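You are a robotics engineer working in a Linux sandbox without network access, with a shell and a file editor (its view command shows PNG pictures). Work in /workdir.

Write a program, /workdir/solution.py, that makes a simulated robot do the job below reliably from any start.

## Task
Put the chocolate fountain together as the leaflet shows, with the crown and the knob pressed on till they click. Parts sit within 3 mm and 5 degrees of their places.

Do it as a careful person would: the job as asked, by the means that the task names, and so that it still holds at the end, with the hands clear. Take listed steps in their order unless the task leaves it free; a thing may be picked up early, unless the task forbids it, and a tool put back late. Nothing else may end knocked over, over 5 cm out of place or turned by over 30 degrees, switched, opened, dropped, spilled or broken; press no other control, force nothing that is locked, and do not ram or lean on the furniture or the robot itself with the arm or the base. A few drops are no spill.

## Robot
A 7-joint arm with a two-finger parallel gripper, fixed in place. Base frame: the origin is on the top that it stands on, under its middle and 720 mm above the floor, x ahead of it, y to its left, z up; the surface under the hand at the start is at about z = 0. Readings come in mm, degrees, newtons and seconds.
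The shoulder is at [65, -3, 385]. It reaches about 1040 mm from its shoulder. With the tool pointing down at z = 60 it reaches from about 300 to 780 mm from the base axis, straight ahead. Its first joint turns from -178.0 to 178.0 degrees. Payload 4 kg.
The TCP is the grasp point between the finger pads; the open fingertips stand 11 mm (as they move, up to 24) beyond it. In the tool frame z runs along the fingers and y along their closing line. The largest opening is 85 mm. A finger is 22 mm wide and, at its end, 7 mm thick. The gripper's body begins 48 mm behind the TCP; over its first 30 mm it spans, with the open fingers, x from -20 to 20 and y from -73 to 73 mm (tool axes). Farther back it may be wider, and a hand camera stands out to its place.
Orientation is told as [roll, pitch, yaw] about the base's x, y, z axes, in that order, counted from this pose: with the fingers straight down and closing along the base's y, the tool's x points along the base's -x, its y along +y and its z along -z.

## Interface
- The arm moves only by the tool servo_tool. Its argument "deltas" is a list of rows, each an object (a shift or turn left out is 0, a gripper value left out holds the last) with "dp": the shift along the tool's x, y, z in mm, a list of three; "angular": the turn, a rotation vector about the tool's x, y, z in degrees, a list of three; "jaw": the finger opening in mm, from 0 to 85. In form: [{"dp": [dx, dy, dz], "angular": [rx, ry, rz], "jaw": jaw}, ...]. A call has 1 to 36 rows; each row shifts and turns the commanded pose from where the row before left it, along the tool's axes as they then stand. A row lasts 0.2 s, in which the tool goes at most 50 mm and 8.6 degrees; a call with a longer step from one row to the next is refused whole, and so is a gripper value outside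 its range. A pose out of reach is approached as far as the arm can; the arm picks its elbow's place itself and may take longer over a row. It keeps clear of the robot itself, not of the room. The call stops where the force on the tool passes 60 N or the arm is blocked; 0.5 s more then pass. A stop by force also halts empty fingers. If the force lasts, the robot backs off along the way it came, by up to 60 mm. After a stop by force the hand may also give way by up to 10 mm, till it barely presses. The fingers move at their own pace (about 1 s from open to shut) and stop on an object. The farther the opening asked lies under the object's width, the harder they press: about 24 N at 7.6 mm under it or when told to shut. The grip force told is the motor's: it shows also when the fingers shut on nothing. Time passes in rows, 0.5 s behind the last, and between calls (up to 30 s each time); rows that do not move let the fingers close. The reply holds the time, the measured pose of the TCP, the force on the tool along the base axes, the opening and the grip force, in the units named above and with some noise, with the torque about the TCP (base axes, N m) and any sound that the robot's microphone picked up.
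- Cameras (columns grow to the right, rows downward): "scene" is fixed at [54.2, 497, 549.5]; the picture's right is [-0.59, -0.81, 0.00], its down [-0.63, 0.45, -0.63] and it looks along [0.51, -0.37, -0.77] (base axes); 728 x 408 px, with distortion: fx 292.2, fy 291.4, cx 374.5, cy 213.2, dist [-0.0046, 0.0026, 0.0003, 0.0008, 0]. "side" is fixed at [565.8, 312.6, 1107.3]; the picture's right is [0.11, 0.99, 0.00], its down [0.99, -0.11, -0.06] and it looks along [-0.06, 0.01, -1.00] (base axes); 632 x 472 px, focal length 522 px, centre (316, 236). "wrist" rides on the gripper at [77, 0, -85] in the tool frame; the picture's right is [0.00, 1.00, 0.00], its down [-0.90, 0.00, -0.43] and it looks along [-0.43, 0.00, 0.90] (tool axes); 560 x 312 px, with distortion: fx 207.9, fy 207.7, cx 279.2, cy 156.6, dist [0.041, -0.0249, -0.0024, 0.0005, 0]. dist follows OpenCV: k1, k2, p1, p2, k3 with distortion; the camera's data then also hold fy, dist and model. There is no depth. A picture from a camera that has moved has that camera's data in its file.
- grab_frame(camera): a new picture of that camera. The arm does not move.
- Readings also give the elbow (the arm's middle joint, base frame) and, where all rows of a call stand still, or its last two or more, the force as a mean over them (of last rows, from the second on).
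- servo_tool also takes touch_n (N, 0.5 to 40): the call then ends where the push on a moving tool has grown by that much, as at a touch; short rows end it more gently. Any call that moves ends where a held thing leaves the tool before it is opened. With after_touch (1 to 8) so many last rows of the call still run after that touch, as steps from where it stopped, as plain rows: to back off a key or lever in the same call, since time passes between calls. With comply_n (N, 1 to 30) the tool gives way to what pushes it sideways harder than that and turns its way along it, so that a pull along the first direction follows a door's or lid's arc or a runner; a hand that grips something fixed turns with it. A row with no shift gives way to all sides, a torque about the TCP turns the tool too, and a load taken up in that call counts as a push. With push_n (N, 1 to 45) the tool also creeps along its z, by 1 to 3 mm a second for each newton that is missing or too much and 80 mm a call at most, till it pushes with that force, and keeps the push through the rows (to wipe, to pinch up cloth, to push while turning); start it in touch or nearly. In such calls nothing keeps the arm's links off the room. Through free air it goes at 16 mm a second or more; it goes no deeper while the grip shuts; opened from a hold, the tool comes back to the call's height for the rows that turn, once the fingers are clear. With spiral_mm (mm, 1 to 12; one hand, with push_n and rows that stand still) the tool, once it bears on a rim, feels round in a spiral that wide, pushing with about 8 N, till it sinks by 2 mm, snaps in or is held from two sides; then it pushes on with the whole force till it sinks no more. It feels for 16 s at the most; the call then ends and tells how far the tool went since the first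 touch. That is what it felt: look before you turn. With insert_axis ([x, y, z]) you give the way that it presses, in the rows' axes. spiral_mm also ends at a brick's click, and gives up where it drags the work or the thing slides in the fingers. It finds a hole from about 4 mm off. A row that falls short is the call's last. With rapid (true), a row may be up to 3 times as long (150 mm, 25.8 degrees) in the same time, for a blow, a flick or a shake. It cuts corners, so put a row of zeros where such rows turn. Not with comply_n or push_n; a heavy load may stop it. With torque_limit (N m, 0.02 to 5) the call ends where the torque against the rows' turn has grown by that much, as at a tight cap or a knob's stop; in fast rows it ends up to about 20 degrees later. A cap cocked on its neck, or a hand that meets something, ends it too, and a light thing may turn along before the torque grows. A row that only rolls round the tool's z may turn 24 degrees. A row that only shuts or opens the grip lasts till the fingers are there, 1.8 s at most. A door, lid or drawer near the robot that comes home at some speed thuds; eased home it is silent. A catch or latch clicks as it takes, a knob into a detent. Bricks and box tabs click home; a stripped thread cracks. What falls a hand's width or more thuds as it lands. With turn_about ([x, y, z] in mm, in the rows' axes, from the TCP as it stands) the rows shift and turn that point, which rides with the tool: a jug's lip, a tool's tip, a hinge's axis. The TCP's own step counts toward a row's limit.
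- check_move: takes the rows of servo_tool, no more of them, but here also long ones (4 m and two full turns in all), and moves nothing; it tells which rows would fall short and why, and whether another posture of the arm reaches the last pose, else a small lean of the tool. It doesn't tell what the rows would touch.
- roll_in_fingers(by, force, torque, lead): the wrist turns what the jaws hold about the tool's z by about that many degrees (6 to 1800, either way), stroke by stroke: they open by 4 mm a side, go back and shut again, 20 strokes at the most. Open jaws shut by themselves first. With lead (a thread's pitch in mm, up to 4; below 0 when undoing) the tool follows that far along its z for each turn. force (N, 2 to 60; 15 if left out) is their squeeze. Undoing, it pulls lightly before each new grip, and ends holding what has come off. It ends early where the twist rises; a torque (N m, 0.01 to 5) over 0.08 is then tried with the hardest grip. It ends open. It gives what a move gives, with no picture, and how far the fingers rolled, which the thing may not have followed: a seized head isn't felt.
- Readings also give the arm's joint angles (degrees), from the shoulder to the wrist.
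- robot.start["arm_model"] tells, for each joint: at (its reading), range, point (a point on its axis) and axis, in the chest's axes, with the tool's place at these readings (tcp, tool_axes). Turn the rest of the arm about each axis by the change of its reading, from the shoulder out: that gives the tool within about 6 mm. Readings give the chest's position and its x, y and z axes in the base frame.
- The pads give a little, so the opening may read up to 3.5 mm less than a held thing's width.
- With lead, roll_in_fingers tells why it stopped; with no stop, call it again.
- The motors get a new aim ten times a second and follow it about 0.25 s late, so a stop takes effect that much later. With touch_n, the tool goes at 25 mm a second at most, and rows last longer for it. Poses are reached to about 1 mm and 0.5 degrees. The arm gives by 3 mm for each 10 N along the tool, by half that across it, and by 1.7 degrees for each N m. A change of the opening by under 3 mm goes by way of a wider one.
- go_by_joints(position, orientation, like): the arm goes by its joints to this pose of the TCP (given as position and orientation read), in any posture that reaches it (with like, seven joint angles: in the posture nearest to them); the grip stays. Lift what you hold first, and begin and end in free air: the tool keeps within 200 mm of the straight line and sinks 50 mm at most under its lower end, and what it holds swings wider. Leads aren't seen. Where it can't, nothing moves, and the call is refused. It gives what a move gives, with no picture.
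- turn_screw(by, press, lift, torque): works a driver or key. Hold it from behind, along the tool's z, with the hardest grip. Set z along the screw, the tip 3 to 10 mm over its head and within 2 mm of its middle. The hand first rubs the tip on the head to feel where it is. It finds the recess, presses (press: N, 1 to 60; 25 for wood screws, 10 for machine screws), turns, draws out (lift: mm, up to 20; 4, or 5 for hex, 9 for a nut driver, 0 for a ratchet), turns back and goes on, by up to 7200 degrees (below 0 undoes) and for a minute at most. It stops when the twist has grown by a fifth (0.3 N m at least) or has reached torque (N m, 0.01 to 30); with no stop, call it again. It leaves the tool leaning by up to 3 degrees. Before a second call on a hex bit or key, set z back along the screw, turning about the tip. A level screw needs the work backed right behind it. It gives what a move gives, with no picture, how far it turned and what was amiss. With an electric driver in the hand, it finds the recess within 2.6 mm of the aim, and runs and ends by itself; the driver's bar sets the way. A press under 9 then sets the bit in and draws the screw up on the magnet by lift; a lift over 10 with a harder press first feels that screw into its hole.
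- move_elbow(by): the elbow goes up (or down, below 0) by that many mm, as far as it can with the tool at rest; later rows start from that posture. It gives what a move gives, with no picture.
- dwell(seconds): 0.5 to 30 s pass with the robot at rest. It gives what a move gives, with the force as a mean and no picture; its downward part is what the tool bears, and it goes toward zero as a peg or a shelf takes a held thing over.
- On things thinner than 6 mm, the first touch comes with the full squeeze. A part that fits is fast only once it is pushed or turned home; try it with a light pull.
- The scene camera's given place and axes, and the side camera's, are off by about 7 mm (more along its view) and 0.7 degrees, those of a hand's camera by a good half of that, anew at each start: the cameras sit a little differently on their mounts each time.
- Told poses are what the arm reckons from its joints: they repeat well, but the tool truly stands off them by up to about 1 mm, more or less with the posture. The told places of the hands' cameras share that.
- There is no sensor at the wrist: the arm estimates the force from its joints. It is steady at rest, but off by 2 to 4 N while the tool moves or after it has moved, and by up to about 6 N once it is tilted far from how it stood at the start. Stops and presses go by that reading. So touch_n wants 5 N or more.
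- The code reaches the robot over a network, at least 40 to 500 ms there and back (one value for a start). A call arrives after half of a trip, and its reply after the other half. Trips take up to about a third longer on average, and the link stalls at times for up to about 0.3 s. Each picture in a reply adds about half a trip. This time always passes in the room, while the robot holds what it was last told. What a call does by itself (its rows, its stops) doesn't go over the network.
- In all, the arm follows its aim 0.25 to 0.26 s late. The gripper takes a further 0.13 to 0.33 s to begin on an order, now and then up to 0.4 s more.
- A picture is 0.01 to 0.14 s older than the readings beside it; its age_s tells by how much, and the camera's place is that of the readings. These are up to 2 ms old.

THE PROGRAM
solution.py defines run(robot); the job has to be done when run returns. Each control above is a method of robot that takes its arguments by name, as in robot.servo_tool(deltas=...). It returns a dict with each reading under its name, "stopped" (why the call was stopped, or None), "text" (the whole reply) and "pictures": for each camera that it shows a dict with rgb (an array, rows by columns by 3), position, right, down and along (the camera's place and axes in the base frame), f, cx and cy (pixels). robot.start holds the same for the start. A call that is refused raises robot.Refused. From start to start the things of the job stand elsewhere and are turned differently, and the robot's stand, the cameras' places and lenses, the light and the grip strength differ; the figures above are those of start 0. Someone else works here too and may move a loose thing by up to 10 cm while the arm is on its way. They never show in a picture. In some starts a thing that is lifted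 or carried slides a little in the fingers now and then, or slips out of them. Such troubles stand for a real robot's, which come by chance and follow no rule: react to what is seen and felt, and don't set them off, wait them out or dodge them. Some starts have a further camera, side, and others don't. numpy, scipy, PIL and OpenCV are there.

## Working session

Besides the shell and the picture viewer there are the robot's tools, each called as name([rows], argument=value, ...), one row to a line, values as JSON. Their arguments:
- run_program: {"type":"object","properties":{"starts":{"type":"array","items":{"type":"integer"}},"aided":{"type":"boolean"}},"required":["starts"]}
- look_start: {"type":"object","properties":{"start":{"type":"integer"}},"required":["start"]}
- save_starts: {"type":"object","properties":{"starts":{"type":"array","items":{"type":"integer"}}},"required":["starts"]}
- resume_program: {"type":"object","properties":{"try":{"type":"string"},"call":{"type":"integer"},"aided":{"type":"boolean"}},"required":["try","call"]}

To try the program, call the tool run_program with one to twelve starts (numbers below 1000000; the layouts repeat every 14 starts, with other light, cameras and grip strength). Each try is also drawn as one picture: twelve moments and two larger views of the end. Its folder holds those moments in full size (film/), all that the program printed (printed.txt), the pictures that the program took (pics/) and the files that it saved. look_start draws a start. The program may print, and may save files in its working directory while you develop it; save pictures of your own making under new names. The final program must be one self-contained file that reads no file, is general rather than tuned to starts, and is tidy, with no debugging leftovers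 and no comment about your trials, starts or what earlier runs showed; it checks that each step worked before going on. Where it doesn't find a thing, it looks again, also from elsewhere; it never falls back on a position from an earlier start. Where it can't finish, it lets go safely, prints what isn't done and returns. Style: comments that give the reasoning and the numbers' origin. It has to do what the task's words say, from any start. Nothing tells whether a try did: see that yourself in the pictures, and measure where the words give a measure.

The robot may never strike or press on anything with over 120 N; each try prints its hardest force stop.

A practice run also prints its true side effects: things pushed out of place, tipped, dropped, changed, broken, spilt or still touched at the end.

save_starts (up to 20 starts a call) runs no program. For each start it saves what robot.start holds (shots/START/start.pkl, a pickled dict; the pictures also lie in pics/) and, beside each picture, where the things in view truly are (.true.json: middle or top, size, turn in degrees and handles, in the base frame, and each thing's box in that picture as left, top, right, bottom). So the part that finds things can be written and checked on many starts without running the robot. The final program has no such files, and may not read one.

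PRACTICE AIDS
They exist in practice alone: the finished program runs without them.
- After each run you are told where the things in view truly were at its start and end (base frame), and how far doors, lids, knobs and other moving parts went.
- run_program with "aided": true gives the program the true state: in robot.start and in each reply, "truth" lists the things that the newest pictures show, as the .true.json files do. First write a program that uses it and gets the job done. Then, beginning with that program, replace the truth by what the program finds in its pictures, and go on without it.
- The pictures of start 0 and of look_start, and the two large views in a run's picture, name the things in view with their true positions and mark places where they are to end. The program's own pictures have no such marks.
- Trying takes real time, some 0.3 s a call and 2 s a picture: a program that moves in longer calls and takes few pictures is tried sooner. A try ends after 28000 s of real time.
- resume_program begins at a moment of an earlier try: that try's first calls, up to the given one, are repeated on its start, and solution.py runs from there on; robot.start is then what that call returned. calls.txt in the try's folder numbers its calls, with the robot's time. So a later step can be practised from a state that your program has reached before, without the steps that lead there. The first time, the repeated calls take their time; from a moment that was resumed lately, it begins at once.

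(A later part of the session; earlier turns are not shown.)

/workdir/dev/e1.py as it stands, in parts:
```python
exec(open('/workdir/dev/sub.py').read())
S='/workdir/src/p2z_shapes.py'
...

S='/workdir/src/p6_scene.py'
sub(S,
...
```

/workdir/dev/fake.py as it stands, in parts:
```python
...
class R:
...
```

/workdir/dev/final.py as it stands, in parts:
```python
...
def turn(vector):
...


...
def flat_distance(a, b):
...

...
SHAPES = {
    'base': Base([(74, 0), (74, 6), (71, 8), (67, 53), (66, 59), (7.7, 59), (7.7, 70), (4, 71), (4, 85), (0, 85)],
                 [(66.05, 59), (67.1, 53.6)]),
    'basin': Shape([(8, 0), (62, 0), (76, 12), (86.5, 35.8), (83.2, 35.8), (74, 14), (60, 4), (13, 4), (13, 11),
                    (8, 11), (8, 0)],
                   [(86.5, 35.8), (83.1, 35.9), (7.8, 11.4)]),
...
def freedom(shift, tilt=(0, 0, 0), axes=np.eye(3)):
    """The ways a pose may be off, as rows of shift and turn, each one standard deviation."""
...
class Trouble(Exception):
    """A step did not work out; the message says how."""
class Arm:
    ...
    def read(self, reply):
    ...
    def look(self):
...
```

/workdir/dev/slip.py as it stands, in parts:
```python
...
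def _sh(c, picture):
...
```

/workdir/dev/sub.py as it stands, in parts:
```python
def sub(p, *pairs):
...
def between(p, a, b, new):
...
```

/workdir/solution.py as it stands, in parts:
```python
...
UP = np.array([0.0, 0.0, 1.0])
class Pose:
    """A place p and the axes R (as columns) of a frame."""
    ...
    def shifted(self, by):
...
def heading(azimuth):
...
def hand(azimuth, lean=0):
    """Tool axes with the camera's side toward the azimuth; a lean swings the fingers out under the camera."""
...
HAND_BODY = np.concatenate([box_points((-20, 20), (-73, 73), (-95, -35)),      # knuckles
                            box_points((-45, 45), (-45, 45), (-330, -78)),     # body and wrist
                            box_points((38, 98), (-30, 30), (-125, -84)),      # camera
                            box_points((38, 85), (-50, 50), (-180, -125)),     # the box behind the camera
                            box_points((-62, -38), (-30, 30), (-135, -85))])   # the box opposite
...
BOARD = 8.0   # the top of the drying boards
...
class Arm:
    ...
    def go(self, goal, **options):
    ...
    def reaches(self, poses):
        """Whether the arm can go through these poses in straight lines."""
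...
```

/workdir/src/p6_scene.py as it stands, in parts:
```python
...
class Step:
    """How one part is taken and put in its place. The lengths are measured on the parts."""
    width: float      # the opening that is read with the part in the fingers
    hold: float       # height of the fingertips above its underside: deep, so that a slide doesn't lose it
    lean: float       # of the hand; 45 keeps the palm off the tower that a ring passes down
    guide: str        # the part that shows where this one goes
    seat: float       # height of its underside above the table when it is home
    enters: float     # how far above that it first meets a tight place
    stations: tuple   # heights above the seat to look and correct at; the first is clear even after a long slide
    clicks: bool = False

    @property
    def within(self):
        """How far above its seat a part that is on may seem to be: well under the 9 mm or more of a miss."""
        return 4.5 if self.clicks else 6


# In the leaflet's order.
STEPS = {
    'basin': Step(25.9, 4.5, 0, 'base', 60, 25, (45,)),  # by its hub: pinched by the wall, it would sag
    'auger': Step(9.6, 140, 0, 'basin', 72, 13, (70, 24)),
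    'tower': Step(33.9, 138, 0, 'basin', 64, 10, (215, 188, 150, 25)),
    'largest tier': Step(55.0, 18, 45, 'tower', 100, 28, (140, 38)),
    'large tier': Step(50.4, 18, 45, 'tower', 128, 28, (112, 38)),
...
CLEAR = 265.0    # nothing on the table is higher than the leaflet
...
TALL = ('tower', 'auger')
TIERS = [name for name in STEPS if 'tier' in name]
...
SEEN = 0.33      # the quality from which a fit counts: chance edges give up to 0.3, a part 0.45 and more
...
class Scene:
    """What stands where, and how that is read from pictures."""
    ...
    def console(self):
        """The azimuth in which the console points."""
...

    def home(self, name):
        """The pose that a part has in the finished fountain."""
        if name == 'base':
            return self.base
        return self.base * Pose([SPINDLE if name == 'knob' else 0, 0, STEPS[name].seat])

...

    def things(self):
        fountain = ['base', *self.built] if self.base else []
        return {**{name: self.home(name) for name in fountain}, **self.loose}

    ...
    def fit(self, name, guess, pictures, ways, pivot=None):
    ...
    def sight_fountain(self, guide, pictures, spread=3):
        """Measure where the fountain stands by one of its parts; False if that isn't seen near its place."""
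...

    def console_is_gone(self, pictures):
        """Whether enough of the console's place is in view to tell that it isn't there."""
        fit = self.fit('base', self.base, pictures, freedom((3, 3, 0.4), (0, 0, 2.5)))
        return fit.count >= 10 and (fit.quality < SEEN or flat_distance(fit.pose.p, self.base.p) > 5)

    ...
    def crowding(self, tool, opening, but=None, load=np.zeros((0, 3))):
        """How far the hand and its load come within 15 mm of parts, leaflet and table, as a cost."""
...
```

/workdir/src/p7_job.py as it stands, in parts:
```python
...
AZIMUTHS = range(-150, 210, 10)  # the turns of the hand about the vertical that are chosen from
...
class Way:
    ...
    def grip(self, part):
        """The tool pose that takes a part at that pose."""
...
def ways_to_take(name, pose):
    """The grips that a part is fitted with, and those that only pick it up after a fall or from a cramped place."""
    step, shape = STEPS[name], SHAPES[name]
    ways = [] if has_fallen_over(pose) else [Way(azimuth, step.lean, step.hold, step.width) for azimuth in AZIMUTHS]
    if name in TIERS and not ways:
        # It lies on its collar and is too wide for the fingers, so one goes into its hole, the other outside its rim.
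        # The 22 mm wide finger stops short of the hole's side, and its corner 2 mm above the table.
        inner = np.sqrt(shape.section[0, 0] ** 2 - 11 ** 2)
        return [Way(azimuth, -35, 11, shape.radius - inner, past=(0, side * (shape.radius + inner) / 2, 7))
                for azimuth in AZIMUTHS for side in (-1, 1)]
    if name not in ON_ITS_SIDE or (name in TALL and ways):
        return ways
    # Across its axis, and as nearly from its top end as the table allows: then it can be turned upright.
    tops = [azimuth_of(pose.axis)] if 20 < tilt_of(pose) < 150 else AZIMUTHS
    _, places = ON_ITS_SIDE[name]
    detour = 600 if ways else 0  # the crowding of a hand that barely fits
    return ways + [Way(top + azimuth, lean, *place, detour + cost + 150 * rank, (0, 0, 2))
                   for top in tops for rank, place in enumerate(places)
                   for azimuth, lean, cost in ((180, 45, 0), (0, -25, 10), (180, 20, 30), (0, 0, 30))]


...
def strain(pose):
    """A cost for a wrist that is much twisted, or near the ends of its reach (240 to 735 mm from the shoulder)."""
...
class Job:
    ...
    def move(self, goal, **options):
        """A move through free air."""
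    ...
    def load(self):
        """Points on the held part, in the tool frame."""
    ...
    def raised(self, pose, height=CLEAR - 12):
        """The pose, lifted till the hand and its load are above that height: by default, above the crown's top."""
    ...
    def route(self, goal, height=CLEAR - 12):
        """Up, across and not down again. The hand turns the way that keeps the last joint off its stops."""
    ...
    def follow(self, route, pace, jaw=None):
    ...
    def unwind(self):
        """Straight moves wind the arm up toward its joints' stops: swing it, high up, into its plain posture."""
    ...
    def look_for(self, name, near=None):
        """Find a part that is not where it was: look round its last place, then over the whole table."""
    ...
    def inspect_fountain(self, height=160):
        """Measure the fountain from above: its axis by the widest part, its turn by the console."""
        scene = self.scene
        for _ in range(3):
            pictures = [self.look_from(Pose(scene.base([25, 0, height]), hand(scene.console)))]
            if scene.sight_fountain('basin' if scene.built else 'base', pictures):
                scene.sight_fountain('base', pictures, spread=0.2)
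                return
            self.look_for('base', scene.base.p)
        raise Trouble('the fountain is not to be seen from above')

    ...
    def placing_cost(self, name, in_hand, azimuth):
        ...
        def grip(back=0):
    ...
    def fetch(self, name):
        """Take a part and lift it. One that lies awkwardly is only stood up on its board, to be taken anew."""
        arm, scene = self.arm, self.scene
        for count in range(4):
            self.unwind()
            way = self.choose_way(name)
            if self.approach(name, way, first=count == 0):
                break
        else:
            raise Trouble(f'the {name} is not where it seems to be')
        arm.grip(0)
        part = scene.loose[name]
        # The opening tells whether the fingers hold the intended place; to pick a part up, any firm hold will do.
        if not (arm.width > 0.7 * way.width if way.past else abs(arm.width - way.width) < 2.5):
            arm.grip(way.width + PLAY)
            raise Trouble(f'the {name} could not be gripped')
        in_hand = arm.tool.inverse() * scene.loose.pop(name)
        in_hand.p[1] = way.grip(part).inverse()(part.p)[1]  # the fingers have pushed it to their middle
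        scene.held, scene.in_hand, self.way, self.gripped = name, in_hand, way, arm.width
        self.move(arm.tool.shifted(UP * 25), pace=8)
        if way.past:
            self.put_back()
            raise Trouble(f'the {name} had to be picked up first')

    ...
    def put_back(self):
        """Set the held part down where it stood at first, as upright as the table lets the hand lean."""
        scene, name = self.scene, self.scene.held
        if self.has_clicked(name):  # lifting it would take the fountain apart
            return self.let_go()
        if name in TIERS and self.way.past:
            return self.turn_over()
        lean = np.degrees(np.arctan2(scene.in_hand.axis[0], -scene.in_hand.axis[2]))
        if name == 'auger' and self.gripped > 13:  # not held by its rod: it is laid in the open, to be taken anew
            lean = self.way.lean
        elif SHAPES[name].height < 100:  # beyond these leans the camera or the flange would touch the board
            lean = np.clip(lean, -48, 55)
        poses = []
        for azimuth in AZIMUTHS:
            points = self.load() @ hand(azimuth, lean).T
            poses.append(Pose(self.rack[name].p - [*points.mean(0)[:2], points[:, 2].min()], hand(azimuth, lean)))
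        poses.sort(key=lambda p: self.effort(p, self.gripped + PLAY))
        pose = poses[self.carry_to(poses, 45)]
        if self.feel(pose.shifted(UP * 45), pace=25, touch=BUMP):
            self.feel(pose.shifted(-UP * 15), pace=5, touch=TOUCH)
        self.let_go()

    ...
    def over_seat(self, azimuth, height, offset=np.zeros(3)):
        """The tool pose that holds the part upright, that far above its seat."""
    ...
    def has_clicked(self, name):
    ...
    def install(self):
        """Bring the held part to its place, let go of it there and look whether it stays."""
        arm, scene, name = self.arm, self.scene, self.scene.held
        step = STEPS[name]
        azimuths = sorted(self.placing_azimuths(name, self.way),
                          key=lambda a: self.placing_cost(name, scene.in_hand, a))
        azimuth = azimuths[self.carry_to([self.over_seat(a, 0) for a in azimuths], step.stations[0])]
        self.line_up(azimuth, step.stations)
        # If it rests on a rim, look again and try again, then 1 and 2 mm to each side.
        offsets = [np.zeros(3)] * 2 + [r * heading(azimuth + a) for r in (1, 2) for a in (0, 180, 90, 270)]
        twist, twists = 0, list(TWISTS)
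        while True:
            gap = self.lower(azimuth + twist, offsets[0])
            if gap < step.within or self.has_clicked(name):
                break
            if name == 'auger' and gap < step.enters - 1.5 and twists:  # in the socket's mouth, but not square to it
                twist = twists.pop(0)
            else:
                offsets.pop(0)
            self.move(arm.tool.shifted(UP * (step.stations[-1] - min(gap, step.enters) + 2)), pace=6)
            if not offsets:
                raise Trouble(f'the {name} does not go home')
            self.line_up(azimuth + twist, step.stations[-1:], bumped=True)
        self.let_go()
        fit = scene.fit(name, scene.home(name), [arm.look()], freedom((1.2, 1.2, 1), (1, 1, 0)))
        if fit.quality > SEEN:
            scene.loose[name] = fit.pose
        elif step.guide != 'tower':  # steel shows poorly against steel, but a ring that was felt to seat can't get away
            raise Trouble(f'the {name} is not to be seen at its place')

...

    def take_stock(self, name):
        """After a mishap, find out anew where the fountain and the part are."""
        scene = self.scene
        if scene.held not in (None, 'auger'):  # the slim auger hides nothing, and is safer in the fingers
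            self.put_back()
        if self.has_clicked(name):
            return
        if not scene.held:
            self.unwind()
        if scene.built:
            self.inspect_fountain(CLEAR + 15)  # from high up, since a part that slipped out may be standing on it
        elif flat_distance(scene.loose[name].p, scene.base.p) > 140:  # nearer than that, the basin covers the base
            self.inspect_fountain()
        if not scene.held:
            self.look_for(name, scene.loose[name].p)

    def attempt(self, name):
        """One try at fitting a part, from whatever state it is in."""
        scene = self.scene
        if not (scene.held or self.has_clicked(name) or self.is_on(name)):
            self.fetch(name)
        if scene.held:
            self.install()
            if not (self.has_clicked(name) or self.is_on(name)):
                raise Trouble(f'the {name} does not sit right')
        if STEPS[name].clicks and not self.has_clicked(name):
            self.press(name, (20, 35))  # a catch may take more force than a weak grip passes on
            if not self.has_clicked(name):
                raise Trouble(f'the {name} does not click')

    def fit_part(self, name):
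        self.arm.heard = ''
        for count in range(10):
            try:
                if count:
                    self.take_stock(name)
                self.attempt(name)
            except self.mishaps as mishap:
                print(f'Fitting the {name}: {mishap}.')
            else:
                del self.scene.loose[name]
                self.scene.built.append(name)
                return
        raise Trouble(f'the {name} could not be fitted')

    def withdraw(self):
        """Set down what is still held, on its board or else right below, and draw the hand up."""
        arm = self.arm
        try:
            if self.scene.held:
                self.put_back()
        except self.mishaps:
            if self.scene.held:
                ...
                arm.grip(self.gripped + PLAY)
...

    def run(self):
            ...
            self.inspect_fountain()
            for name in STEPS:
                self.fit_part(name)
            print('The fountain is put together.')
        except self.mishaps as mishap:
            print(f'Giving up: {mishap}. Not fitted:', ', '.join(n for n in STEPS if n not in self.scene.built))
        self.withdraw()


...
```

```bash
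cd /workdir; cat dev/tail.py dev/slip.py dev/drop.py dev/mix.sh dev/dv.py dev/fv.py dev/pp.py; ls runs
```

```text
# ---- development logging
import pickle as _pk, time as _tm, traceback as _tb
_LOG = open('log.txt', 'w'); _S = {'truth': {}, 'n': 0, 'pics': 0, 't': 0, 'meta': [], 'last': {}}
_TN = {'base':'chocolate fountain base','basin':'fountain basin','auger':'fountain auger','tower':'fountain tower','largest tier':'largest fountain tier','large tier':'large fountain tier','small tier':'small fountain tier','smallest tier':'smallest fountain tier','crown':'fountain crown','knob':'control knob'}
def _log(*a): print(*a, file=_LOG, flush=True)
def _v(x, k=1): return '[' + ' '.join(f'{a:.{k}f}' for a in np.ravel(x)) + ']'
def _ps(p): return 'None' if not p else _v(p.p) + ' tilt' + _v(np.degrees(p.axis[:2]))
def _tr(n):
    t = _S['truth'].get(_TN[n])
    if not t: return ''
    c = np.array(t['centre'], float)
    if n == 'base': c -= 32 * heading(t['yaw'] - 90)
    return f" TRUE{_v(c[:2])} z{t['foot_top_z']} yaw{t['yaw'] - 90} tilt{t['tilt']}"
class _Rob:
    def __init__(s, r): s._r = r; s.start = r.start; s.Refused = r.Refused
    def __getattr__(s, k):
        f = getattr(s._r, k)
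        def g(**kw):
            _S['n'] += 1; r = f(**kw)
            if 'time_s' in r: _S['t'] = r['time_s']
            if 'position' in r: _S['last'] = r
            if k == 'grab_frame': _S['truth'] = {t['name']: t for t in r.get('truth') or []}
            if r.get('heard'): _log('      HEARD', r['heard'])
            if r.get('stopped') and 'changed by as much' not in r['stopped']: _log('      STOPPED', r['stopped'])
            return r
        return g
def _wrap(cls, name, after=None, before=None):
    f = getattr(cls, name)
    def g(self, *a, **k):
        b = before(self, *a, **k) if before else None
        r = f(self, *a, **k)
        if after: after(self, r, b, *a, **k)
        return r
    setattr(cls, name, g)
def _step(s, r, b, shift, spin=np.zeros(3), **k):
    l = _S['last']
    _log(f"  #{_S['n']} t{_S['t']:.0f} step{_v(shift)} {k} p{_v(s.tool.p)} err{_v(s.tool.p - b.p - shift)} {_v(turn_from(turn(spin) @ b.R, s.tool.R))} F{_v(l['contact_force'], 0)} w{s.width}", (s.stopped or '')[:60], _v(l['joint angles'], 0) if np.linalg.norm(shift) > 100 else '')
_wrap(Arm, 'step', _step, lambda s, *a, **k: s.tool)
_wrap(Arm, 'grip', lambda s, r, b, o: _log(f"  #{_S['n']} grip {o} w{s.width} g{_S['last']['gripper_force']} moved{_v(s.tool.p - b.p)} F{_v(_S['last']['contact_force'], 0)}"), lambda s, o: s.tool)
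def _look(s, r, b):
    r.n = _S['n']; _log(f"  #{_S['n']} LOOK")
    j = _S['job'].scene
    _S['meta'].append(dict(n=_S['n'], tool=(s.tool.p, s.tool.R), w=s.width, mount=s.mount, truth=list(_S['truth'].values()), held=j.held, in_hand=j.in_hand and (j.in_hand.p, j.in_hand.R), built=list(j.built), base=j.base and (j.base.p, j.base.R), loose={n: (p.p, p.R) for n, p in j.loose.items()}))
    _pk.dump(_S['meta'], open('meta.pkl', 'wb'))
_wrap(Arm, 'look', _look)
_wrap(Arm, 'reaches', lambda s, r, b, p: r or _log('  NOT IN REACH'))
def _fit(s, r, b, shape, guess, pictures, ways, *a, **k):
    if _S.get('quiet'): return
    n = [n for n, x in SHAPES.items() if x is shape][0]
    _log(f"      fit {n} {[getattr(p, 'n', 0) for p in pictures]} q{s.quality:.2f} n{s.count} sh{max([t.share for t in s.traces] + [0]):.2f} {_ps(s.pose)} d{_v(s.pose.p - guess.p)}" + (f" yaw{azimuth_of(s.pose.R[:, 0]):.1f}" if n == 'base' else '') + _tr(n))
_wrap(Fit, '__init__', _fit)
def _q(v):
    _S['quiet'] = v
_wrap(Job, 'learn_mount', lambda s, r, b, *a: (_q(False), _log('MOUNT', _v(s.arm.mount, 2))), lambda *a: _q(True))
_wrap(Scene, 'candidates', lambda s, r, b, n, *a: (_q(False), _log('CANDIDATES', n, [f'{m:.2f} ' + _ps(p) for m, p in r], _tr(n))), lambda *a: _q(True))
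_wrap(Job, 'pick_out', lambda s, r, b, n, *a: _log('PICKED', n, r, _ps(s.scene.loose.get(n)), _tr(n)))
_wrap(Job, 'press', lambda s, r, b, n, f: (_log('PRESSED', n, round(r, 1)), _S.setdefault('gaps', []).append(f'<{r:.1f}>')))
_wrap(Job, 'fetch', lambda s, r, b, n: _log('TAKEN', n, s.way, _ps(s.scene.in_hand)), lambda s, n: _log('FETCH', n))
_wrap(Job, 'look_for', None, lambda s, n, *a: (_log('LOOK_FOR', n), print('look_for', n, _S['n'])))
_wrap(Job, 'inspect_fountain', None, lambda s, *a: _log('INSPECT'))
_wrap(Job, 'put_back', None, lambda s: _log('PUT_BACK'))
_wrap(Trouble, '__init__', lambda s, r, b, m: _log('TROUBLE', m))
def _held(s, r, b, p):
    _log('   HELD', _v(s.in_hand.p), 'change', _v(s.in_hand.p - b.p), _v(turn_between(b.axis, s.in_hand.axis)))
    if np.linalg.norm(s.in_hand.p - b.p) > 2.5: _S.setdefault('gaps', []).append(f'(slid {np.linalg.norm(s.in_hand.p - b.p):.0f})')
_wrap(Scene, 'sight_held', _held, lambda s, p: s.in_hand)
def _lower(s, r, b, *a):
    c = s.scene
    _log('   GAP', round(r, 1), 'az', a[0], 'off', _v(a[1]), 'lateral', _v((s.arm.tool * c.in_hand).p[:2] - c.home(c.held).p[:2])); _S.setdefault('gaps', []).append(f'{c.held[0]}{r:.0f}')
_wrap(Job, 'lower', _lower)
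_wrap(Job, '__init__', lambda s, r, b, *a: _S.update(job=s))
_run = run
def run(robot):
    t = _tm.time()
    try: _run(_Rob(robot))
    except Exception: _log(_tb.format_exc()); print(_tb.format_exc()[-600:])
    print(' '.join(_S.get('gaps', [])), f"| calls {_S['n']} sim {_S['t']:.0f}")


# ---- practice: open the fingers over the seat, as if the part had slipped there
_rng = None; _todo = {}; _held0 = Scene.sight_held
def _sh(c, picture):
    _held0(c, picture)
    name = c.held; s = _S['job']
    if name in _todo:
        _todo[name] -= 1
        if _todo[name] < 0:
            del _todo[name]
            c.loose[name], c.held = Pose([*(s.arm.tool * c.in_hand).p[:2], BOARD]), None
            s.arm.grip(s.gripped + PLAY); s.arm.robot.dwell(seconds=1)
            raise Trouble('let go at %.0f' % ((s.arm.tool * c.in_hand).p[2] - c.home(name).p[2]))
_run0 = Job.run
def _practice(s):
    global _rng
    _rng = np.random.default_rng(int(abs(s.arm.robot.start['pictures']['scene']['position'][0]) * 1000))
    for n in STEPS:
        if _rng.random() < (0.55 if n in ('auger', 'basin', 'tower') else 0.15): _todo[n] = _rng.integers(len(STEPS[n].stations))
    print(_todo)
    _run0(s)
Scene.sight_held = _sh; Job.run = _practice


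# ---- practice: lay parts on their sides on purpose, and leave the click parts unpressed
_rng = None; _todo = set(); _install = Job.install; _lower0 = Job.lower
def _inst(s):
    arm, scene, name = s.arm, s.scene, s.scene.held
    if name not in _todo: return _install(s)
    _todo.discard(name)
    tall = name in ('auger', 'tower')
    for k in range(3000):
        lean = _rng.choice([-1, 1]) * (22 if name == 'auger' else 35) if tall else 78
        R = hand(_rng.uniform(-150, 210), lean); pts = s.load() @ R.T
        spot = np.array([_rng.uniform(340, 500), _rng.uniform(60, 200), 12 if tall else 34])
        pose = Pose(spot - [*pts.mean(0)[:2], pts[:, 2].min()], R)
        if scene.crowding(pose, 85) + scene.crowding(pose.shifted(UP * 30), 85, load=s.load()) + strain(pose) + strain(s.raised(pose)) < 15 + k / 50 and arm.reaches(s.route(pose) + [pose]): break
    s.follow(s.route(pose), 30); arm.go(pose, pace=20)
    scene.loose[name], scene.held = Pose([*spot[:2], BOARD]), None
    arm.grip(85); arm.robot.dwell(seconds=2); s.move(arm.tool.shifted(UP * 60), pace=15)
    raise Trouble('laid down')
def _low(s, azimuth, offset):
    if _S.get('nopress') and STEPS[s.scene.held].clicks:
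        for h in (14, 12, 3.5): s.feel(s.over_seat(azimuth, h), pace=3, touch=7)
        return 3
    return _lower0(s, azimuth, offset)
def _practice(s):
    global _rng
    _rng = np.random.default_rng(int(abs(s.arm.robot.start['pictures']['scene']['position'][0]) * 1000))
    s.survey(); s.inspect_fountain()
    _todo.update([['auger', 'knob'], ['auger', 'knob'], ['auger', 'crown']][_rng.integers(3)]); _S['nopress'] = _rng.random() < 0.6
    print(sorted(_todo), _S['nopress'])
    for name in ('basin', 'auger', 'tower', 'crown', 'knob'):
        try: s.fit_part(name)
        except Trouble as e:
            print('FAILED', e)
            if name in ('auger', 'tower'): break
Job.install = _inst; Job.lower = _low; Job.run = _practice
cd /workdir; bash dev/build.sh
python3 - <<'P'
a=open('dev/drop.py').read(); b=open('dev/slip.py').read()
s=open('solution.py').read()
s+="\n_run1 = run\ndef run(robot):\n    k = int(int(abs(robot.start['pictures']['scene']['position'][1]) * 10 + 0.5) % 3 > 0)\n    print('practice', ['drop', 'slip'][k])\n    exec(["+repr(a)+", "+repr(b)+"][k], globals())\n    _run1(robot)\n"
open('solution.py','w').write(s)
P
import pickle, glob, sys, os
for _f in sorted(glob.glob('/workdir/src/p[1-6]*.py')): exec(compile(open(_f).read(), _f, 'exec'))
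E0 = np.array([0.84,-2.34,1.59,-0.16,0.38,0.08])
def load(f, mount=np.zeros(6), w=None):
    d = pickle.load(open(f, 'rb'))
    pic = d['pic']
    if 'p' in d and 'R' in d: tool = Pose(d['p'], d['R'])
    else:
        M = np.array([pic['right'], pic['down'], pic['along']]).T
        Mt = np.array([[0,1,0],[-0.9,0,-0.43],[-0.43,0,0.9]]).T; Mt/=np.linalg.norm(Mt,axis=0)
        R = M@Mt.T; tool = Pose(pic['position']-R@[76.7,-0.2,-83.7], R)
    P = Picture(pic, tool, w or d.get('w') or 85, mount); P.raw = pic['rgb']; P.truth = {t['name']: t for t in d.get('truth') or []}; P.name = f.split('/')[-1][:-4]
    return P
def show(P, traces=(), s=3, crop=None, mask=True, g=0.7, poses=None):
    im = cv2.resize((255*(P.raw[:,:,::-1]/255.)**g).astype(np.uint8), None, fx=s, fy=s, interpolation=cv2.INTER_CUBIC)
    if mask:
        m = cv2.resize(P.free, None, fx=s, fy=s, interpolation=cv2.INTER_NEAREST)
        cs,_ = cv2.findContours(m, cv2.RETR_LIST, cv2.CHAIN_APPROX_SIMPLE); cv2.drawContours(im, cs, -1, (0,200,255), 1)
    for t in traces:
        if not len(t.uv): continue
        off, m = t.match(np.zeros(len(t.uv)), 1.0)
        for (u,v),o,mm in zip(t.uv,off,m):
            cv2.circle(im, (int(((u+.5)*s-.5)*16), int(((v+.5)*s-.5)*16)), 20, (0,255,0) if mm>0.3 and abs(o)<0.8 else (0,0,255), -1, cv2.LINE_AA, 4)
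    if crop == 'auto' and any(len(t.uv) for t in traces):
        uv = np.concatenate([t.uv for t in traces]); a = np.maximum(uv.min(0)-10,0).astype(int); b = (uv.max(0)+10).astype(int)
        im = im[a[1]*s:b[1]*s, a[0]*s:b[0]*s]
    im = im[::-1, ::-1].copy(); cv2.putText(im, P.name, (4,14), 0, 0.5, (0,255,255), 1)
    return im
def hcat(ims):
    h = max(i.shape[0] for i in ims); return np.hstack([np.pad(i, ((0, h - i.shape[0]), (0, 4), (0, 0))) for i in ims])
def vcat(ims):
    w = max(i.shape[1] for i in ims); return np.vstack([np.pad(i, ((0, 4), (0, w - i.shape[1]), (0, 0))) for i in ims])
def sheet(ims, out, W=1900):
    rows=[]; cur=[]
    for i in ims:
        if cur and sum(c.shape[1]+4 for c in cur)+i.shape[1] > W: rows.append(hcat(cur)); cur=[]
        cur.append(i)
    rows.append(hcat(cur)); cv2.imwrite(out, vcat(rows))
TN = {'base':'chocolate fountain base','basin':'fountain basin','auger':'fountain auger','tower':'fountain tower','largest tier':'largest fountain tier','large tier':'large fountain tier','small tier':'small fountain tier','smallest tier':'smallest fountain tier','crown':'fountain crown','knob':'control knob'}
def truth_pose(P, n):
    t = P.truth.get(TN[n])
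    if not t: return None
    c = np.array(t['centre'], float); c[2] = t['foot_top_z'][0]-1.0
    if n == 'base': c -= 32*heading(t['yaw']-90); c[2]=0; return Pose(c,turn(UP*(t['yaw']-90)))
    return Pose(c)
import json
class Run:
    """Pictures of a logged run, by call number."""
    def __init__(s, d):
        s.d = d if d.startswith('/') else '/workdir/runs/' + d
        s.meta = pickle.load(open(s.d + '/meta.pkl', 'rb'))
        files = sorted(f for f in glob.glob(s.d + '/pics/*_wrist.png') if not f.endswith('000_wrist.png'))
        files.sort(key=lambda f: int(os.path.basename(f).split('_')[0]))
        assert len(files) >= len(s.meta), (len(files), len(s.meta))
        s.files = {m['n']: f for m, f in zip(s.meta, files)}; s.by = {m['n']: m for m in s.meta}
        s.mount = s.meta[-1]['mount']
    def __getitem__(s, n):
        m = s.by[n]; f = s.files[n]; pic = json.load(open(f[:-3] + 'json'))
        pic = pic.get('camera_data', pic); pic['rgb'] = cv2.imread(f)[:, :, ::-1].copy()
        P = Picture(pic, Pose(*m['tool']), m['w'], s.mount); P.raw = pic['rgb']; P.truth = {t['name']: t for t in m['truth']}; P.name = f'{os.path.basename(s.d)} {n}'; P.m = m
        return P
exec(open('/workdir/dev/dv.py').read())
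exec(compile(open('/workdir/src/p7_job.py').read(),'p7','exec'))
import time
class Fin:
    """Pictures of an unlogged run, by picture number."""
    def __init__(s, d):
        s.d = '/workdir/runs/' + d; s.mount = np.zeros(6)
        s.ns = sorted(int(os.path.basename(f).split('_')[0]) for f in glob.glob(s.d + '/pics/*_wrist.png'))
        f = s.d + '/mount.pkl'
        if not os.path.exists(f):
            far = [s(n) for n in s.ns[1:6]]; sc = Scene(); rings = ('basin', 'largest tier', 'large tier', 'small tier')
            def learn(si, pics):
                for _ in range(2):
                    s.mount, si = calibrate(si, pics, s.mount)
                    for p in pics: p.set_mount(s.mount)
            learn([(SHAPES[n], p) for n in rings for _, p in scan(SHAPES[n], Pose(UP * BOARD), far, *AREA, slack=4)[:1]], far)
            for n in (*rings, 'base', 'tower', 'smallest tier', 'crown', 'knob', 'auger'): sc.search(n, far)
            learn([(SHAPES[n], p) for n, p in sc.loose.items() if n not in WHITE], far + [s(n) for n in s.ns[6:9]])
            pickle.dump((s.mount, (sc.base.p, sc.base.R), {n: (p.p, p.R) for n, p in sc.loose.items()}), open(f, 'wb'))
        s.mount, s.base, s.loose = pickle.load(open(f, 'rb'))
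    def scene(s, upto):
        sc = Scene(); sc.base = Pose(*s.base); sc.built = list(STEPS)[:list(STEPS).index(upto)]
        sc.loose = {n: Pose(*p) for n, p in s.loose.items() if n not in sc.built}
        return sc
    def __call__(s, n, w=85):
        f = f'{s.d}/pics/{n:03d}_wrist.png'; pic = json.load(open(f[:-3] + 'json')); pic = pic.get('camera_data', pic)
        pic['rgb'] = cv2.imread(f)[:, :, ::-1].copy()
        u, _, vt = np.linalg.svd(np.array([pic['right'], pic['down'], pic['along']], float).T)
        u2, _, vt2 = np.linalg.svd(CAMERA.R); R = u @ vt @ (u2 @ vt2).T
        P = Picture(pic, Pose(pic['position'] - R @ [76.7, -0.2, -83.7], R), w, s.mount); P.raw = pic['rgb']; P.name = f'{s.d[-3:]} {n}'
        return P
def ps(p): return f"{np.round(p.p,1)} tilt {tilt_of(p):.0f} az {azimuth_of(p.axis):.0f}"
class RB:
    start={'position':[400,300,420],'orientation':[0,10,-140],'width':85}; Refused=KeyError
    def check_move(s,deltas): return {}
import sys,glob,os,cv2,numpy as np,json
d,a,b=sys.argv[1],int(sys.argv[2]),int(sys.argv[3]); s=float(sys.argv[4]) if len(sys.argv)>4 else 1
fs=sorted(glob.glob(f'/workdir/runs/{d}/pics/*_wrist.png'),key=lambda f:int(os.path.basename(f).split('_')[0]))
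ims=[]
for f in fs:
    n=int(os.path.basename(f).split('_')[0])
    if a<=n<=b:
        im=(255*(cv2.imread(f)/255.)**0.75).astype(np.uint8)[::-1,::-1].copy(); im=cv2.resize(im,None,fx=s,fy=s,interpolation=cv2.INTER_CUBIC)
        j=json.load(open(f[:-3]+'json')); j=j.get('camera_data',j)
        cv2.putText(im,f"{n} {np.round(j['position']).astype(int).tolist()}",(4,16),0,0.5,(0,255,255),1); ims.append(im)
k=max(1,int(1700//ims[0].shape[1]))
while len(ims)%k: ims.append(ims[0]*0)
cv2.imwrite('/workdir/v/a.png',np.vstack([np.hstack(ims[i:i+k]) for i in range(0,len(ims),k)]))
print(len(ims))
002_start4
003_start7
004_start7
005_start0
006_start0
007_start0
008_start1
008_start2
008_start3
009_start10
009_start11
009_start12
009_start13
009_start17
009_start2
009_start4
009_start5
009_start6
009_start7
009_start8
009_start9
010_start0
010_start11
010_start8
011_start0
011_start11
011_start3
011_start8
012_start1
012_start10
012_start12
012_start13
012_start14
012_start15
012_start2
012_start4
012_start5
012_start6
012_start7
012_start9
013_start20
013_start21
013_start22
013_start23
013_start24
013_start25
013_start26
013_start27
013_start28
013_start29
013_start30
013_start31
014_start13
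014_start14
014_start2
014_start5
015_start13
015_start32
015_start33
015_start34
015_start35
015_start36
015_start37
015_start38
015_start39
015_start5
016_start35
016_start38
016_start40
016_start41
016_start42
016_start43
016_start44
016_start45
016_start46
016_start47
016_start48
016_start49
017_start40
017_start42
017_start44
017_start50
017_start51
017_start52
017_start53
017_start54
017_start55
017_start56
017_start57
017_start58
018_start60
018_start61
018_start62
018_start63
018_start64
018_start65
018_start66
018_start67
018_start68
018_start69
019_start70
019_start71
019_start72
019_start73
019_start74
019_start75
019_start76
019_start77
019_start78
019_start79
019_start80
019_start81
020_start82
020_start83
020_start84
020_start85
020_start86
020_start87
020_start88
020_start89
020_start90
020_start91
020_start92
020_start93
021_start100
021_start101
021_start102
021_start103
021_start104
021_start105
021_start94
021_start95
021_start96
021_start97
021_start98
021_start99
022_start55
022_start57
022_start64
022_start92
022_start93
022_start95
023_start200
023_start201
023_start202
023_start203
023_start204
023_start205
023_start206
023_start207
023_start208
023_start209
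023_start210
023_start211
024_start207
025_start207
026_start207
027_start207
028_start207
029_start207
```

```bash
cd /workdir; cat > dev/e2.py <<'E'
exec(open('/workdir/dev/sub.py').read())
J='/workdir/src/p7_job.py'; S='/workdir/src/p6_scene.py'
sub(J,
("""    # Across its axis, and as nearly from its top end as the table allows: then it can be turned upright.
""","""    # Across its axis, and as nearly from its top end as the table allows: then it can be turned upright.
    # From the other end it can only be brought into the open, which costs another turn.
    sides = (180, 45, 0), (0, -25, 10), (180, 20, 30), (0, 0, 30), (180, 0, 40), (180, -25, 150), (0, 25, 150), \\
        (0, 45, 200)
"""),
("""                   for top in tops for rank, place in enumerate(places)
                   for azimuth, lean, cost in ((180, 45, 0), (0, -25, 10), (180, 20, 30), (0, 0, 30))]
""","""                   for top in tops for rank, place in enumerate(places) for azimuth, lean, cost in sides]
"""),
("""        if name == 'auger' and self.gripped > 13:  # not held by its rod: it is laid in the open, to be taken anew
            lean = self.way.lean
        elif SHAPES[name].height < 100:  # beyond these leans the camera or the flange would touch the board
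            lean = np.clip(lean, -48, 55)
""","""        if name not in TALL:  # beyond these leans the camera or the flange would touch the board
            lean = np.clip(lean, -48, 55)
        elif abs(lean) > 100 or (name == 'auger' and self.gripped > 13):  # held from its foot: laid in the open
            lean = self.way.lean
"""),
("""        \"\"\"Measure the fountain from above: its axis by the widest part, its turn by the console.\"\"\"
""","""        \"\"\"Measure the fountain in a picture from above: its axis by the widest part, its turn by the console.\"\"\"
"""),
("""                scene.sight_fountain('base', pictures, spread=0.2)
                return
""","""                scene.sight_fountain('base', pictures, spread=0.2)
                return pictures[0]
"""),
("""        fit = scene.fit(name, scene.home(name), [arm.look()], freedom((1.2, 1.2, 1), (1, 1, 0)))
""","""        fit = scene.sight_at_home(name, arm.look())
"""),
)
between(J,"    def take_stock(self, name):","    def attempt(self, name):",'''    def take_stock(self, name):
        """After a mishap, find out anew where the fountain and the part are."""
        scene = self.scene
        if scene.held not in (None, 'auger'):  # the slim auger hides nothing, and is safer in the fingers
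            self.put_back()
        if self.has_clicked(name):
            return
        if not scene.held:
            self.unwind()
        if scene.built:
            picture = self.inspect_fountain(CLEAR + 15)  # from high up, since a lost part may be standing on it
        elif flat_distance(scene.loose[name].p, scene.base.p) > 140:  # nearer than that, the basin covers the base
            self.inspect_fountain()
        if not scene.held:
            self.look_for(name, scene.loose[name].p)
        # A falling tower may take the auger with it. That is seen to once the tower is clear of the basin.
        if name == 'tower' and flat_distance(scene.loose[name](SHAPES[name].skin), scene.base.p).min() > 70:
            if scene.sight_at_home('auger', picture).quality < SEEN:
                scene.loose['auger'] = scene.home(scene.built.pop())
                raise Trouble('the auger has been knocked over')

''')
between(J,"    def fit_part(self, name):","    def withdraw(self):",'''    def build(self):
        """Fit the first part that is missing, till none is; each gets ten tries."""
        scene, tries = self.scene, dict.fromkeys(STEPS, 0)
        while scene.missing:
            name = scene.missing[0]
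            tries[name] += 1
            if tries[name] > 10:
                raise Trouble(f'the {name} could not be fitted')
            try:
                if tries[name] > 1:
                    self.take_stock(name)
                self.attempt(name)
            except self.mishaps as mishap:
                print(f'Fitting the {name}: {mishap}.')
            else:
                del scene.loose[name]
                scene.built.append(name)
                self.arm.heard = ''

''')
sub(J,
("""            for name in STEPS:
                self.fit_part(name)
""","""            self.build()
"""),
("""', '.join(n for n in STEPS if n not in self.scene.built))""","""', '.join(self.scene.missing))"""))
sub(S,
("""    def home(self, name):
""","""    @property
    def missing(self):
        return [name for name in STEPS if name not in self.built]

    def home(self, name):
"""),
("""    def console_is_gone(self, pictures):
""","""    def sight_at_home(self, name, picture):
        return self.fit(name, self.home(name), [picture], freedom((1.2, 1.2, 1), (1, 1, 0)))

    def console_is_gone(self, pictures):
"""))
sub('/workdir/dev/tail.py',
("def _held(s, r, b, p):","def _held(s, r, b, *a):"),("_held, lambda s, p: s.in_hand)","_held, lambda s, *a: s.in_hand)"))
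sub('/workdir/dev/slip.py',("def _sh(c, picture):\n    _held0(c, picture)","def _sh(c, picture, *a):\n    _held0(c, picture, *a)"))
E
python3 dev/e2.py && bash dev/build.sh; cat dev/fake.py; cat dev/t25.py; cat dev/t26.py
```

```text
1567 dev/final.py
exec(open('/workdir/dev/final.py').read())
import json,glob,time
TN = {'base':'chocolate fountain base','basin':'fountain basin','auger':'fountain auger','tower':'fountain tower','largest tier':'largest fountain tier','large tier':'large fountain tier','small tier':'small fountain tier','smallest tier':'smallest fountain tier','crown':'fountain crown','knob':'control knob'}
class R:
    start={'position':[400,300,330],'orientation':[0,0,0],'width':85}; Refused=KeyError
    def check_move(s,deltas): return {}
def job(s):
    T={}
    for f in glob.glob(f'/workdir/shots/{s}/pics/*.true.json'):
        for t in json.load(open(f))['things']: T[t['name']]=t
    if any(v not in T for v in TN.values()): return None
    j=Job(R()); c_=j.scene
    for n,v in TN.items():
        c=np.array(T[v]['centre'],float); c[2]=BOARD
        if n=='base': y=T[v]['yaw']-90; c_.base=Pose((c-32*heading(y))*[1,1,0],turn(UP*y))
        else: c_.loose[n]=Pose(c)
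    j.board=T[TN['auger']]['yaw']-90; j.rack={**c_.loose,'auger':c_.loose['basin']}
    return j
if __name__=='__main__':
  for s in range(14):
    j=job(s); t0=time.time(); out=[]
    if not j: continue
    c_=j.scene
    for n in STEPS:
        w=j.choose_way(n); p=w.grip(c_.loose[n]); c=c_.crowding(p,STEPS[n].width+18,n); st=strain(p); ih=p.inverse()*c_.loose.pop(n)
        b=min(j.placing_azimuths(n,w),key=lambda x:j.placing_cost(n,ih,x))
        c_.held,c_.in_hand=n,ih; j.arm.tool=p.shifted(UP*25); j.arm.width=STEPS[n].width; g=j.over_seat(b,STEPS[n].stations[0])
        j.gripped=STEPS[n].width; r=j.carrying_route(g); er=min(map(elbow_room,poses_along(r))); low=(r[0]*ih).p[2]; c_.held=None
        if STEPS[n].lean<30: out.append(f"{n[:2]} {w.azimuth}({c:.0f},{st:.0f})>{b:.0f}({j.placing_cost(n,ih,b):.0f})h{low:.0f},{flat_distance(r[-2].p,g.p):.0f}")
        c_.built.append(n)
    print(s,' '.join(out),round(time.time()-t0,1))
exec(open('/workdir/dev/fv.py').read())
def pick(F,name,sc,far,closes,near):
    pics=[F(n) for n in far]; sh=SHAPES[name]
    t=time.time(); c=sc.candidates(name,pics,np.clip([near[:2]-140,near[:2]+140],*AREA),sc.loose[name]); print(name,far,[(round(m,2),ps(p)) for m,p in c],round(time.time()-t))
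    for (a,b) in closes:
        if not c: break
        g=c[0][1]; mid=g(sh.middle)[:2]
        cc=sc.candidates(name,[F(a),F(b)],(mid-20,mid+20),g); print('    close',[(round(m,2),ps(p)) for m,p in cc])
        if cc:
            j=Job(RB()); j.scene=sc; sc.loose[name]=p=cc[0][1]
            for w in sorted(ways_to_take(name,p),key=lambda w:w.cost+j.effort(w.grip(p),w.width+PLAY,name))[:3]:
                g=w.grip(p); print('       ',w,round(sc.crowding(g,w.width+PLAY,name)),round(strain(g)),np.round(g.p))
if __name__=='__main__':
    F=Fin('023_start205'); sc=F.scene('small tier'); sc.loose['small tier']=Pose([400,440,8])
    pick(F,'small tier',sc,(307,309,311),((316,320),(326,330)),np.array([400,440.]))
    F=Fin('023_start208'); sc=F.scene('crown'); sc.loose['crown']=Pose([250,250,8])
    pick(F,'crown',sc,(378,380,382),((386,390),),np.array([250,250.]))
    sc.loose['crown']=Pose([330,250,8])
    pick(F,'crown',sc,(339,341,343),((348,352),),np.array([330,250.]))
    F=Fin('023_start203'); sc=F.scene('small tier')
    pick(F,'small tier',sc,(325,327,329),((334,338),),sc.loose['small tier'].p)
    F=Fin('023_start211'); sc=F.scene('tower'); sc.loose['tower']=Pose([470,50,8])
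    for far in ((129,131,133),(136,138,140),(159,161,163)): pick(F,'tower',sc,far,(),np.array([470,50.]))
exec(open('/workdir/dev/fv.py').read())
F=Fin('023_start207'); sc=F.scene('tower')
for n in (225,227,229,231): print(n,np.round(F(n).camera.p))
sc.sight_fountain('basin',[F(225)]); sc.built.pop(); sc.loose['auger']=sc.home('auger'); near=sc.base.p
for far in ((225,),(225,229,231)):
    t=time.time(); c=sc.candidates('auger',[F(n) for n in far],np.clip([near[:2]-140,near[:2]+140],*AREA),sc.loose['auger']); print([(round(m,2),ps(p)) for m,p in c],time.time()-t)
if c:
    f=sc.sight('auger',c[0][1],[F(225)]); sheet([show(F(225),f.traces,s=3)[100:900,500:1400]],'v/a.png')
for r,ns in (('207',(131,225,291,296)),('211',(127,174)),('204',(124,)),('210',(125,)),('201',(192,)),('209',(190,)),('200',())):
    F=Fin('023_start'+r); sc=F.scene('tower')
    for n in ns:
        P=F(n); sc.sight_fountain('basin',[P]); f=sc.fit('auger',sc.home('auger'),[P],freedom((1.2,1.2,1),(1,1,0)))
        print(r,n,np.round(P.camera.p-sc.base.p),round(f.quality,2),f.count,ps(f.pose))
```

```bash
cd /workdir; cat > dev/e3.py <<'E'
exec(open('/workdir/dev/sub.py').read())
J='/workdir/src/p7_job.py'; S='/workdir/src/p6_scene.py'
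sub(J,
("""        if name == 'tower' and flat_distance(scene.loose[name](SHAPES[name].skin), scene.base.p).min() > 70:
            if scene.sight_at_home('auger', picture).quality < SEEN:
                scene.loose['auger'] = scene.home(scene.built.pop())
                raise Trouble('the auger has been knocked over')
""","""        if name == 'tower' and not scene.is_in_basin(name) and scene.sight_at_home('auger', picture).quality < SEEN:
            scene.loose['auger'] = scene.home(scene.built.pop())
            raise Trouble('the auger has been knocked over')
"""),
("""        part = scene.loose[name]
        # The opening""","""        part, awkward = scene.loose[name], way.past or (name == 'tower' and scene.is_in_basin(name))
        # The opening"""),
("""        if way.past:
            self.put_back()
""","""        if awkward:
            self.put_back()
"""))
sub(S,
("""    def things(self):
""","""    def is_in_basin(self, name):
        \"\"\"Whether a loose part reaches in over the basin's floor, which is 60 mm in radius.\"\"\"
        return flat_distance(self.loose[name](SHAPES[name].skin), self.base.p).min() < 60

    def things(self):
"""))
E
python3 dev/e3.py; cat > dev/hard.py <<'E'


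# ---- practice: put parts into awkward poses on purpose
_rng = None; _todo = {}; _install = Job.install; _parts = []
def _spot(s, R, place, low):
    pts = s.load() @ R.T
    pose = Pose(np.r_[place, low] - [*pts.mean(0)[:2], pts[:, 2].min()], R)
    return s.raised(pose, 25) if pose(HAND_BODY)[:, 2].min() < 25 else pose
def _inst(s):
    arm, scene, name = s.arm, s.scene, s.scene.held
    if name not in _todo: return _install(s)
    how = _todo.pop(name)
    if how == 'knock':
        az = min(AZIMUTHS, key=lambda a: s.placing_cost(name, scene.in_hand, a)); d = heading(_rng.uniform(0, 360))
        pose = s.over_seat(az, 130, -50 * d); s.follow(s.route(pose), 30); arm.go(pose, pace=20)
        arm.go(s.over_seat(az, 130, 25 * d), pace=12); arm.robot.dwell(seconds=1)
        if _rng.random() < 0.5:
            arm.go(s.over_seat(az, 50, 25 * d), pace=12, touch=7)
            scene.loose[name], scene.held = Pose([*(arm.tool * scene.in_hand).p[:2], BOARD]), None
            arm.grip(85); arm.robot.dwell(seconds=2); arm.go(arm.tool.shifted(UP * 80), pace=15)
        raise Trouble('knocked')
    for k in range(4000):
        lean = -85 if name in TIERS else _rng.uniform(-30, 80)
        if how == 'leaflet': place, low = [_rng.uniform(262, 290), _rng.uniform(230, 480)], 60
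        elif how == 'base': place, low = (scene.base.p + _rng.uniform(115, 130) * heading(_rng.uniform(0, 360)))[:2], 110
        elif how == 'basin': place, low = (scene.base.p + 55 * heading(_rng.uniform(0, 360)))[:2], 110
        else: place, low = [_rng.uniform(320, 520), _rng.uniform(60, 680)], 35
        pose = _spot(s, hand(_rng.uniform(-150, 210), lean), place, low + k / 30)
        if scene.crowding(pose, 85, load=s.load()) + scene.crowding(pose.shifted(UP * 30), 85, load=s.load()) + strain(pose) + strain(s.raised(pose)) < 15 + k / 30 and arm.reaches(s.route(pose) + [pose]): break
    s.follow(s.route(pose), 30); arm.go(pose, pace=20)
    scene.loose[name], scene.held = Pose([*place, BOARD]), None
    arm.grip(85); arm.robot.dwell(seconds=2); s.move(arm.tool.shifted(UP * 60), pace=15)
    raise Trouble('dropped ' + how)
_run0 = Job.run
def _practice(s):
    global _rng
    _rng = np.random.default_rng(int(abs(s.arm.robot.start['pictures']['scene']['position'][0]) * 1000))
    t = TIERS[_rng.integers(4)]; _todo[t] = 'open'
    _todo['crown'] = ['leaflet', 'base', 'basin'][_rng.integers(3)]
    if _rng.random() < 0.6: _todo['tower'] = 'knock'
    _parts.extend(['basin', 'auger', 'tower', t, 'crown']); print(_todo)
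    _run0(s)
Scene.missing = property(lambda c: [n for n in _parts if n not in c.built])
Job.install = _inst; Job.run = _practice
E
bash dev/build.sh; cat dev/hard.py >> solution.py; python3 -m pyflakes solution.py; python3 dev/t25.py
```

```text
1570 dev/final.py
small tier (307, 309, 311) [(np.float64(0.49), '[416.2 460.5  25.3] tilt 177 az -169'), (np.float64(0.23), '[433.2 472.4  24.8] tilt 34 az -91')] 7
    close [(np.float64(0.56), '[415.9 460.4  24. ] tilt 179 az -150'), (np.float64(0.28), '[431.8 465.3  33.9] tilt 18 az 5'), (np.float64(0.26), '[432.1 472.1  20.7] tilt 17 az -63')]
        Way(azimuth=110, lean=-35, hold=11, width=np.float64(27.959348516971016), cost=0, past=(0, np.float64(-30.02032574151449), 7)) 0 3 [384. 459.  26.]
        Way(azimuth=130, lean=-35, hold=11, width=np.float64(27.959348516971016), cost=0, past=(0, np.float64(30.02032574151449), 7)) 0 6 [433. 487.  26.]
        Way(azimuth=-30, lean=-35, hold=11, width=np.float64(27.959348516971016), cost=0, past=(0, np.float64(-30.02032574151449), 7)) 0 7 [439. 482.  26.]
    close [(np.float64(0.61), '[415.8 460.4  24.2] tilt 179 az -139'), (np.float64(0.27), '[431.9 469.9  20. ] tilt 21 az -71'), (np.float64(0.25), '[406.5 462.4   7.9] tilt 0 az 0')]
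        Way(azimuth=110, lean=-35, hold=11, width=np.float64(27.959348516971016), cost=0, past=(0, np.float64(-30.02032574151449), 7)) 0 3 [384. 459.  27.]
        Way(azimuth=130, lean=-35, hold=11, width=np.float64(27.959348516971016), cost=0, past=(0, np.float64(30.02032574151449), 7)) 0 6 [433. 487.  27.]
        Way(azimuth=-30, lean=-35, hold=11, width=np.float64(27.959348516971016), cost=0, past=(0, np.float64(-30.02032574151449), 7)) 0 7 [439. 482.  27.]
crown (378, 380, 382) [(np.float64(0.43), '[227.7 269.9  12.2] tilt 35 az 0'), (np.float64(0.29), '[351.1 321.5  21.8] tilt 69 az 46'), (np.float64(0.28), '[234.8 269.9  36.9] tilt 177 az -54')] 9
    close [(np.float64(0.49), '[226.4 266.   13.3] tilt 45 az 18'), (np.float64(0.3), '[261.2 290.4  20.4] tilt 73 az -175'), (np.float64(0.26), '[244.2 277.4  11.1] tilt 14 az -90')]
        Way(azimuth=np.float64(17.59737461463072), lean=0, hold=12, width=53, cost=630, past=(0, 0, 2)) 533 3 [235. 269.  40.]
        Way(azimuth=np.float64(17.59737461463072), lean=-25, hold=12, width=53, cost=610, past=(0, 0, 2)) 1255 1 [242. 271.  38.]
        Way(azimuth=np.float64(197.59737461463072), lean=20, hold=12, width=53, cost=630, past=(0, 0, 2)) 348 670 [240. 270.  39.]
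crown (339, 341, 343) [(np.float64(0.65), '[285.4 194.5  18.3] tilt 72 az -176'), (np.float64(0.32), '[409.2 395.9 215.6] tilt 3 az 167'), (np.float64(0.23), '[233.9 337.1  27.4] tilt 34 az -178')] 10
    close [(np.float64(0.65), '[286.3 194.3  19.1] tilt 73 az -176')]
        Way(azimuth=np.float64(3.602904826653287), lean=0, hold=12, width=53, cost=40, past=(0, 0, 2)) 102 2 [275. 194.  41.]
        Way(azimuth=np.float64(3.602904826653287), lean=-25, hold=12, width=53, cost=150, past=(0, 0, 2)) 75 1 [283. 194.  39.]
        Way(azimuth=np.float64(-176.3970951733467), lean=25, hold=12, width=53, cost=150, past=(0, 0, 2)) 75 758 [283. 194.  39.]
small tier (325, 327, 329) [(np.float64(0.53), '[490.6 568.4   7.6] tilt 0 az 0'), (np.float64(0.25), '[481.4 574.7  27.7] tilt 35 az 100'), (np.float64(0.23), '[500.7 561.4  28.1] tilt 33 az -97')] 6
    close [(np.float64(0.6), '[490.5 568.2   7.5] tilt 0 az 0'), (np.float64(0.28), '[490.3 568.7  45.8] tilt 179 az -62'), (np.float64(0.24), '[481.1 570.8  25.6] tilt 39 az 137')]
        Way(azimuth=40, lean=45, hold=18, width=45.2, cost=0, past=()) 0 1 [483. 562.  46.]
        Way(azimuth=30, lean=45, hold=18, width=45.2, cost=0, past=()) 0 2 [482. 563.  46.]
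        Way(azimuth=20, lean=45, hold=18, width=45.2, cost=0, past=()) 0 3 [481. 565.  46.]
tower (129, 131, 133) [(np.float64(0.41), '[482.8  20.2  38.6] tilt 95 az 122')] 40
tower (136, 138, 140) [(np.float64(0.23), '[540.5  93.2  29.2] tilt 93 az -150')] 39
tower (159, 161, 163) [(np.float64(0.37), '[484.9  20.5  40.3] tilt 95 az 123')] 40
python3.13: No module named pyflakes
```

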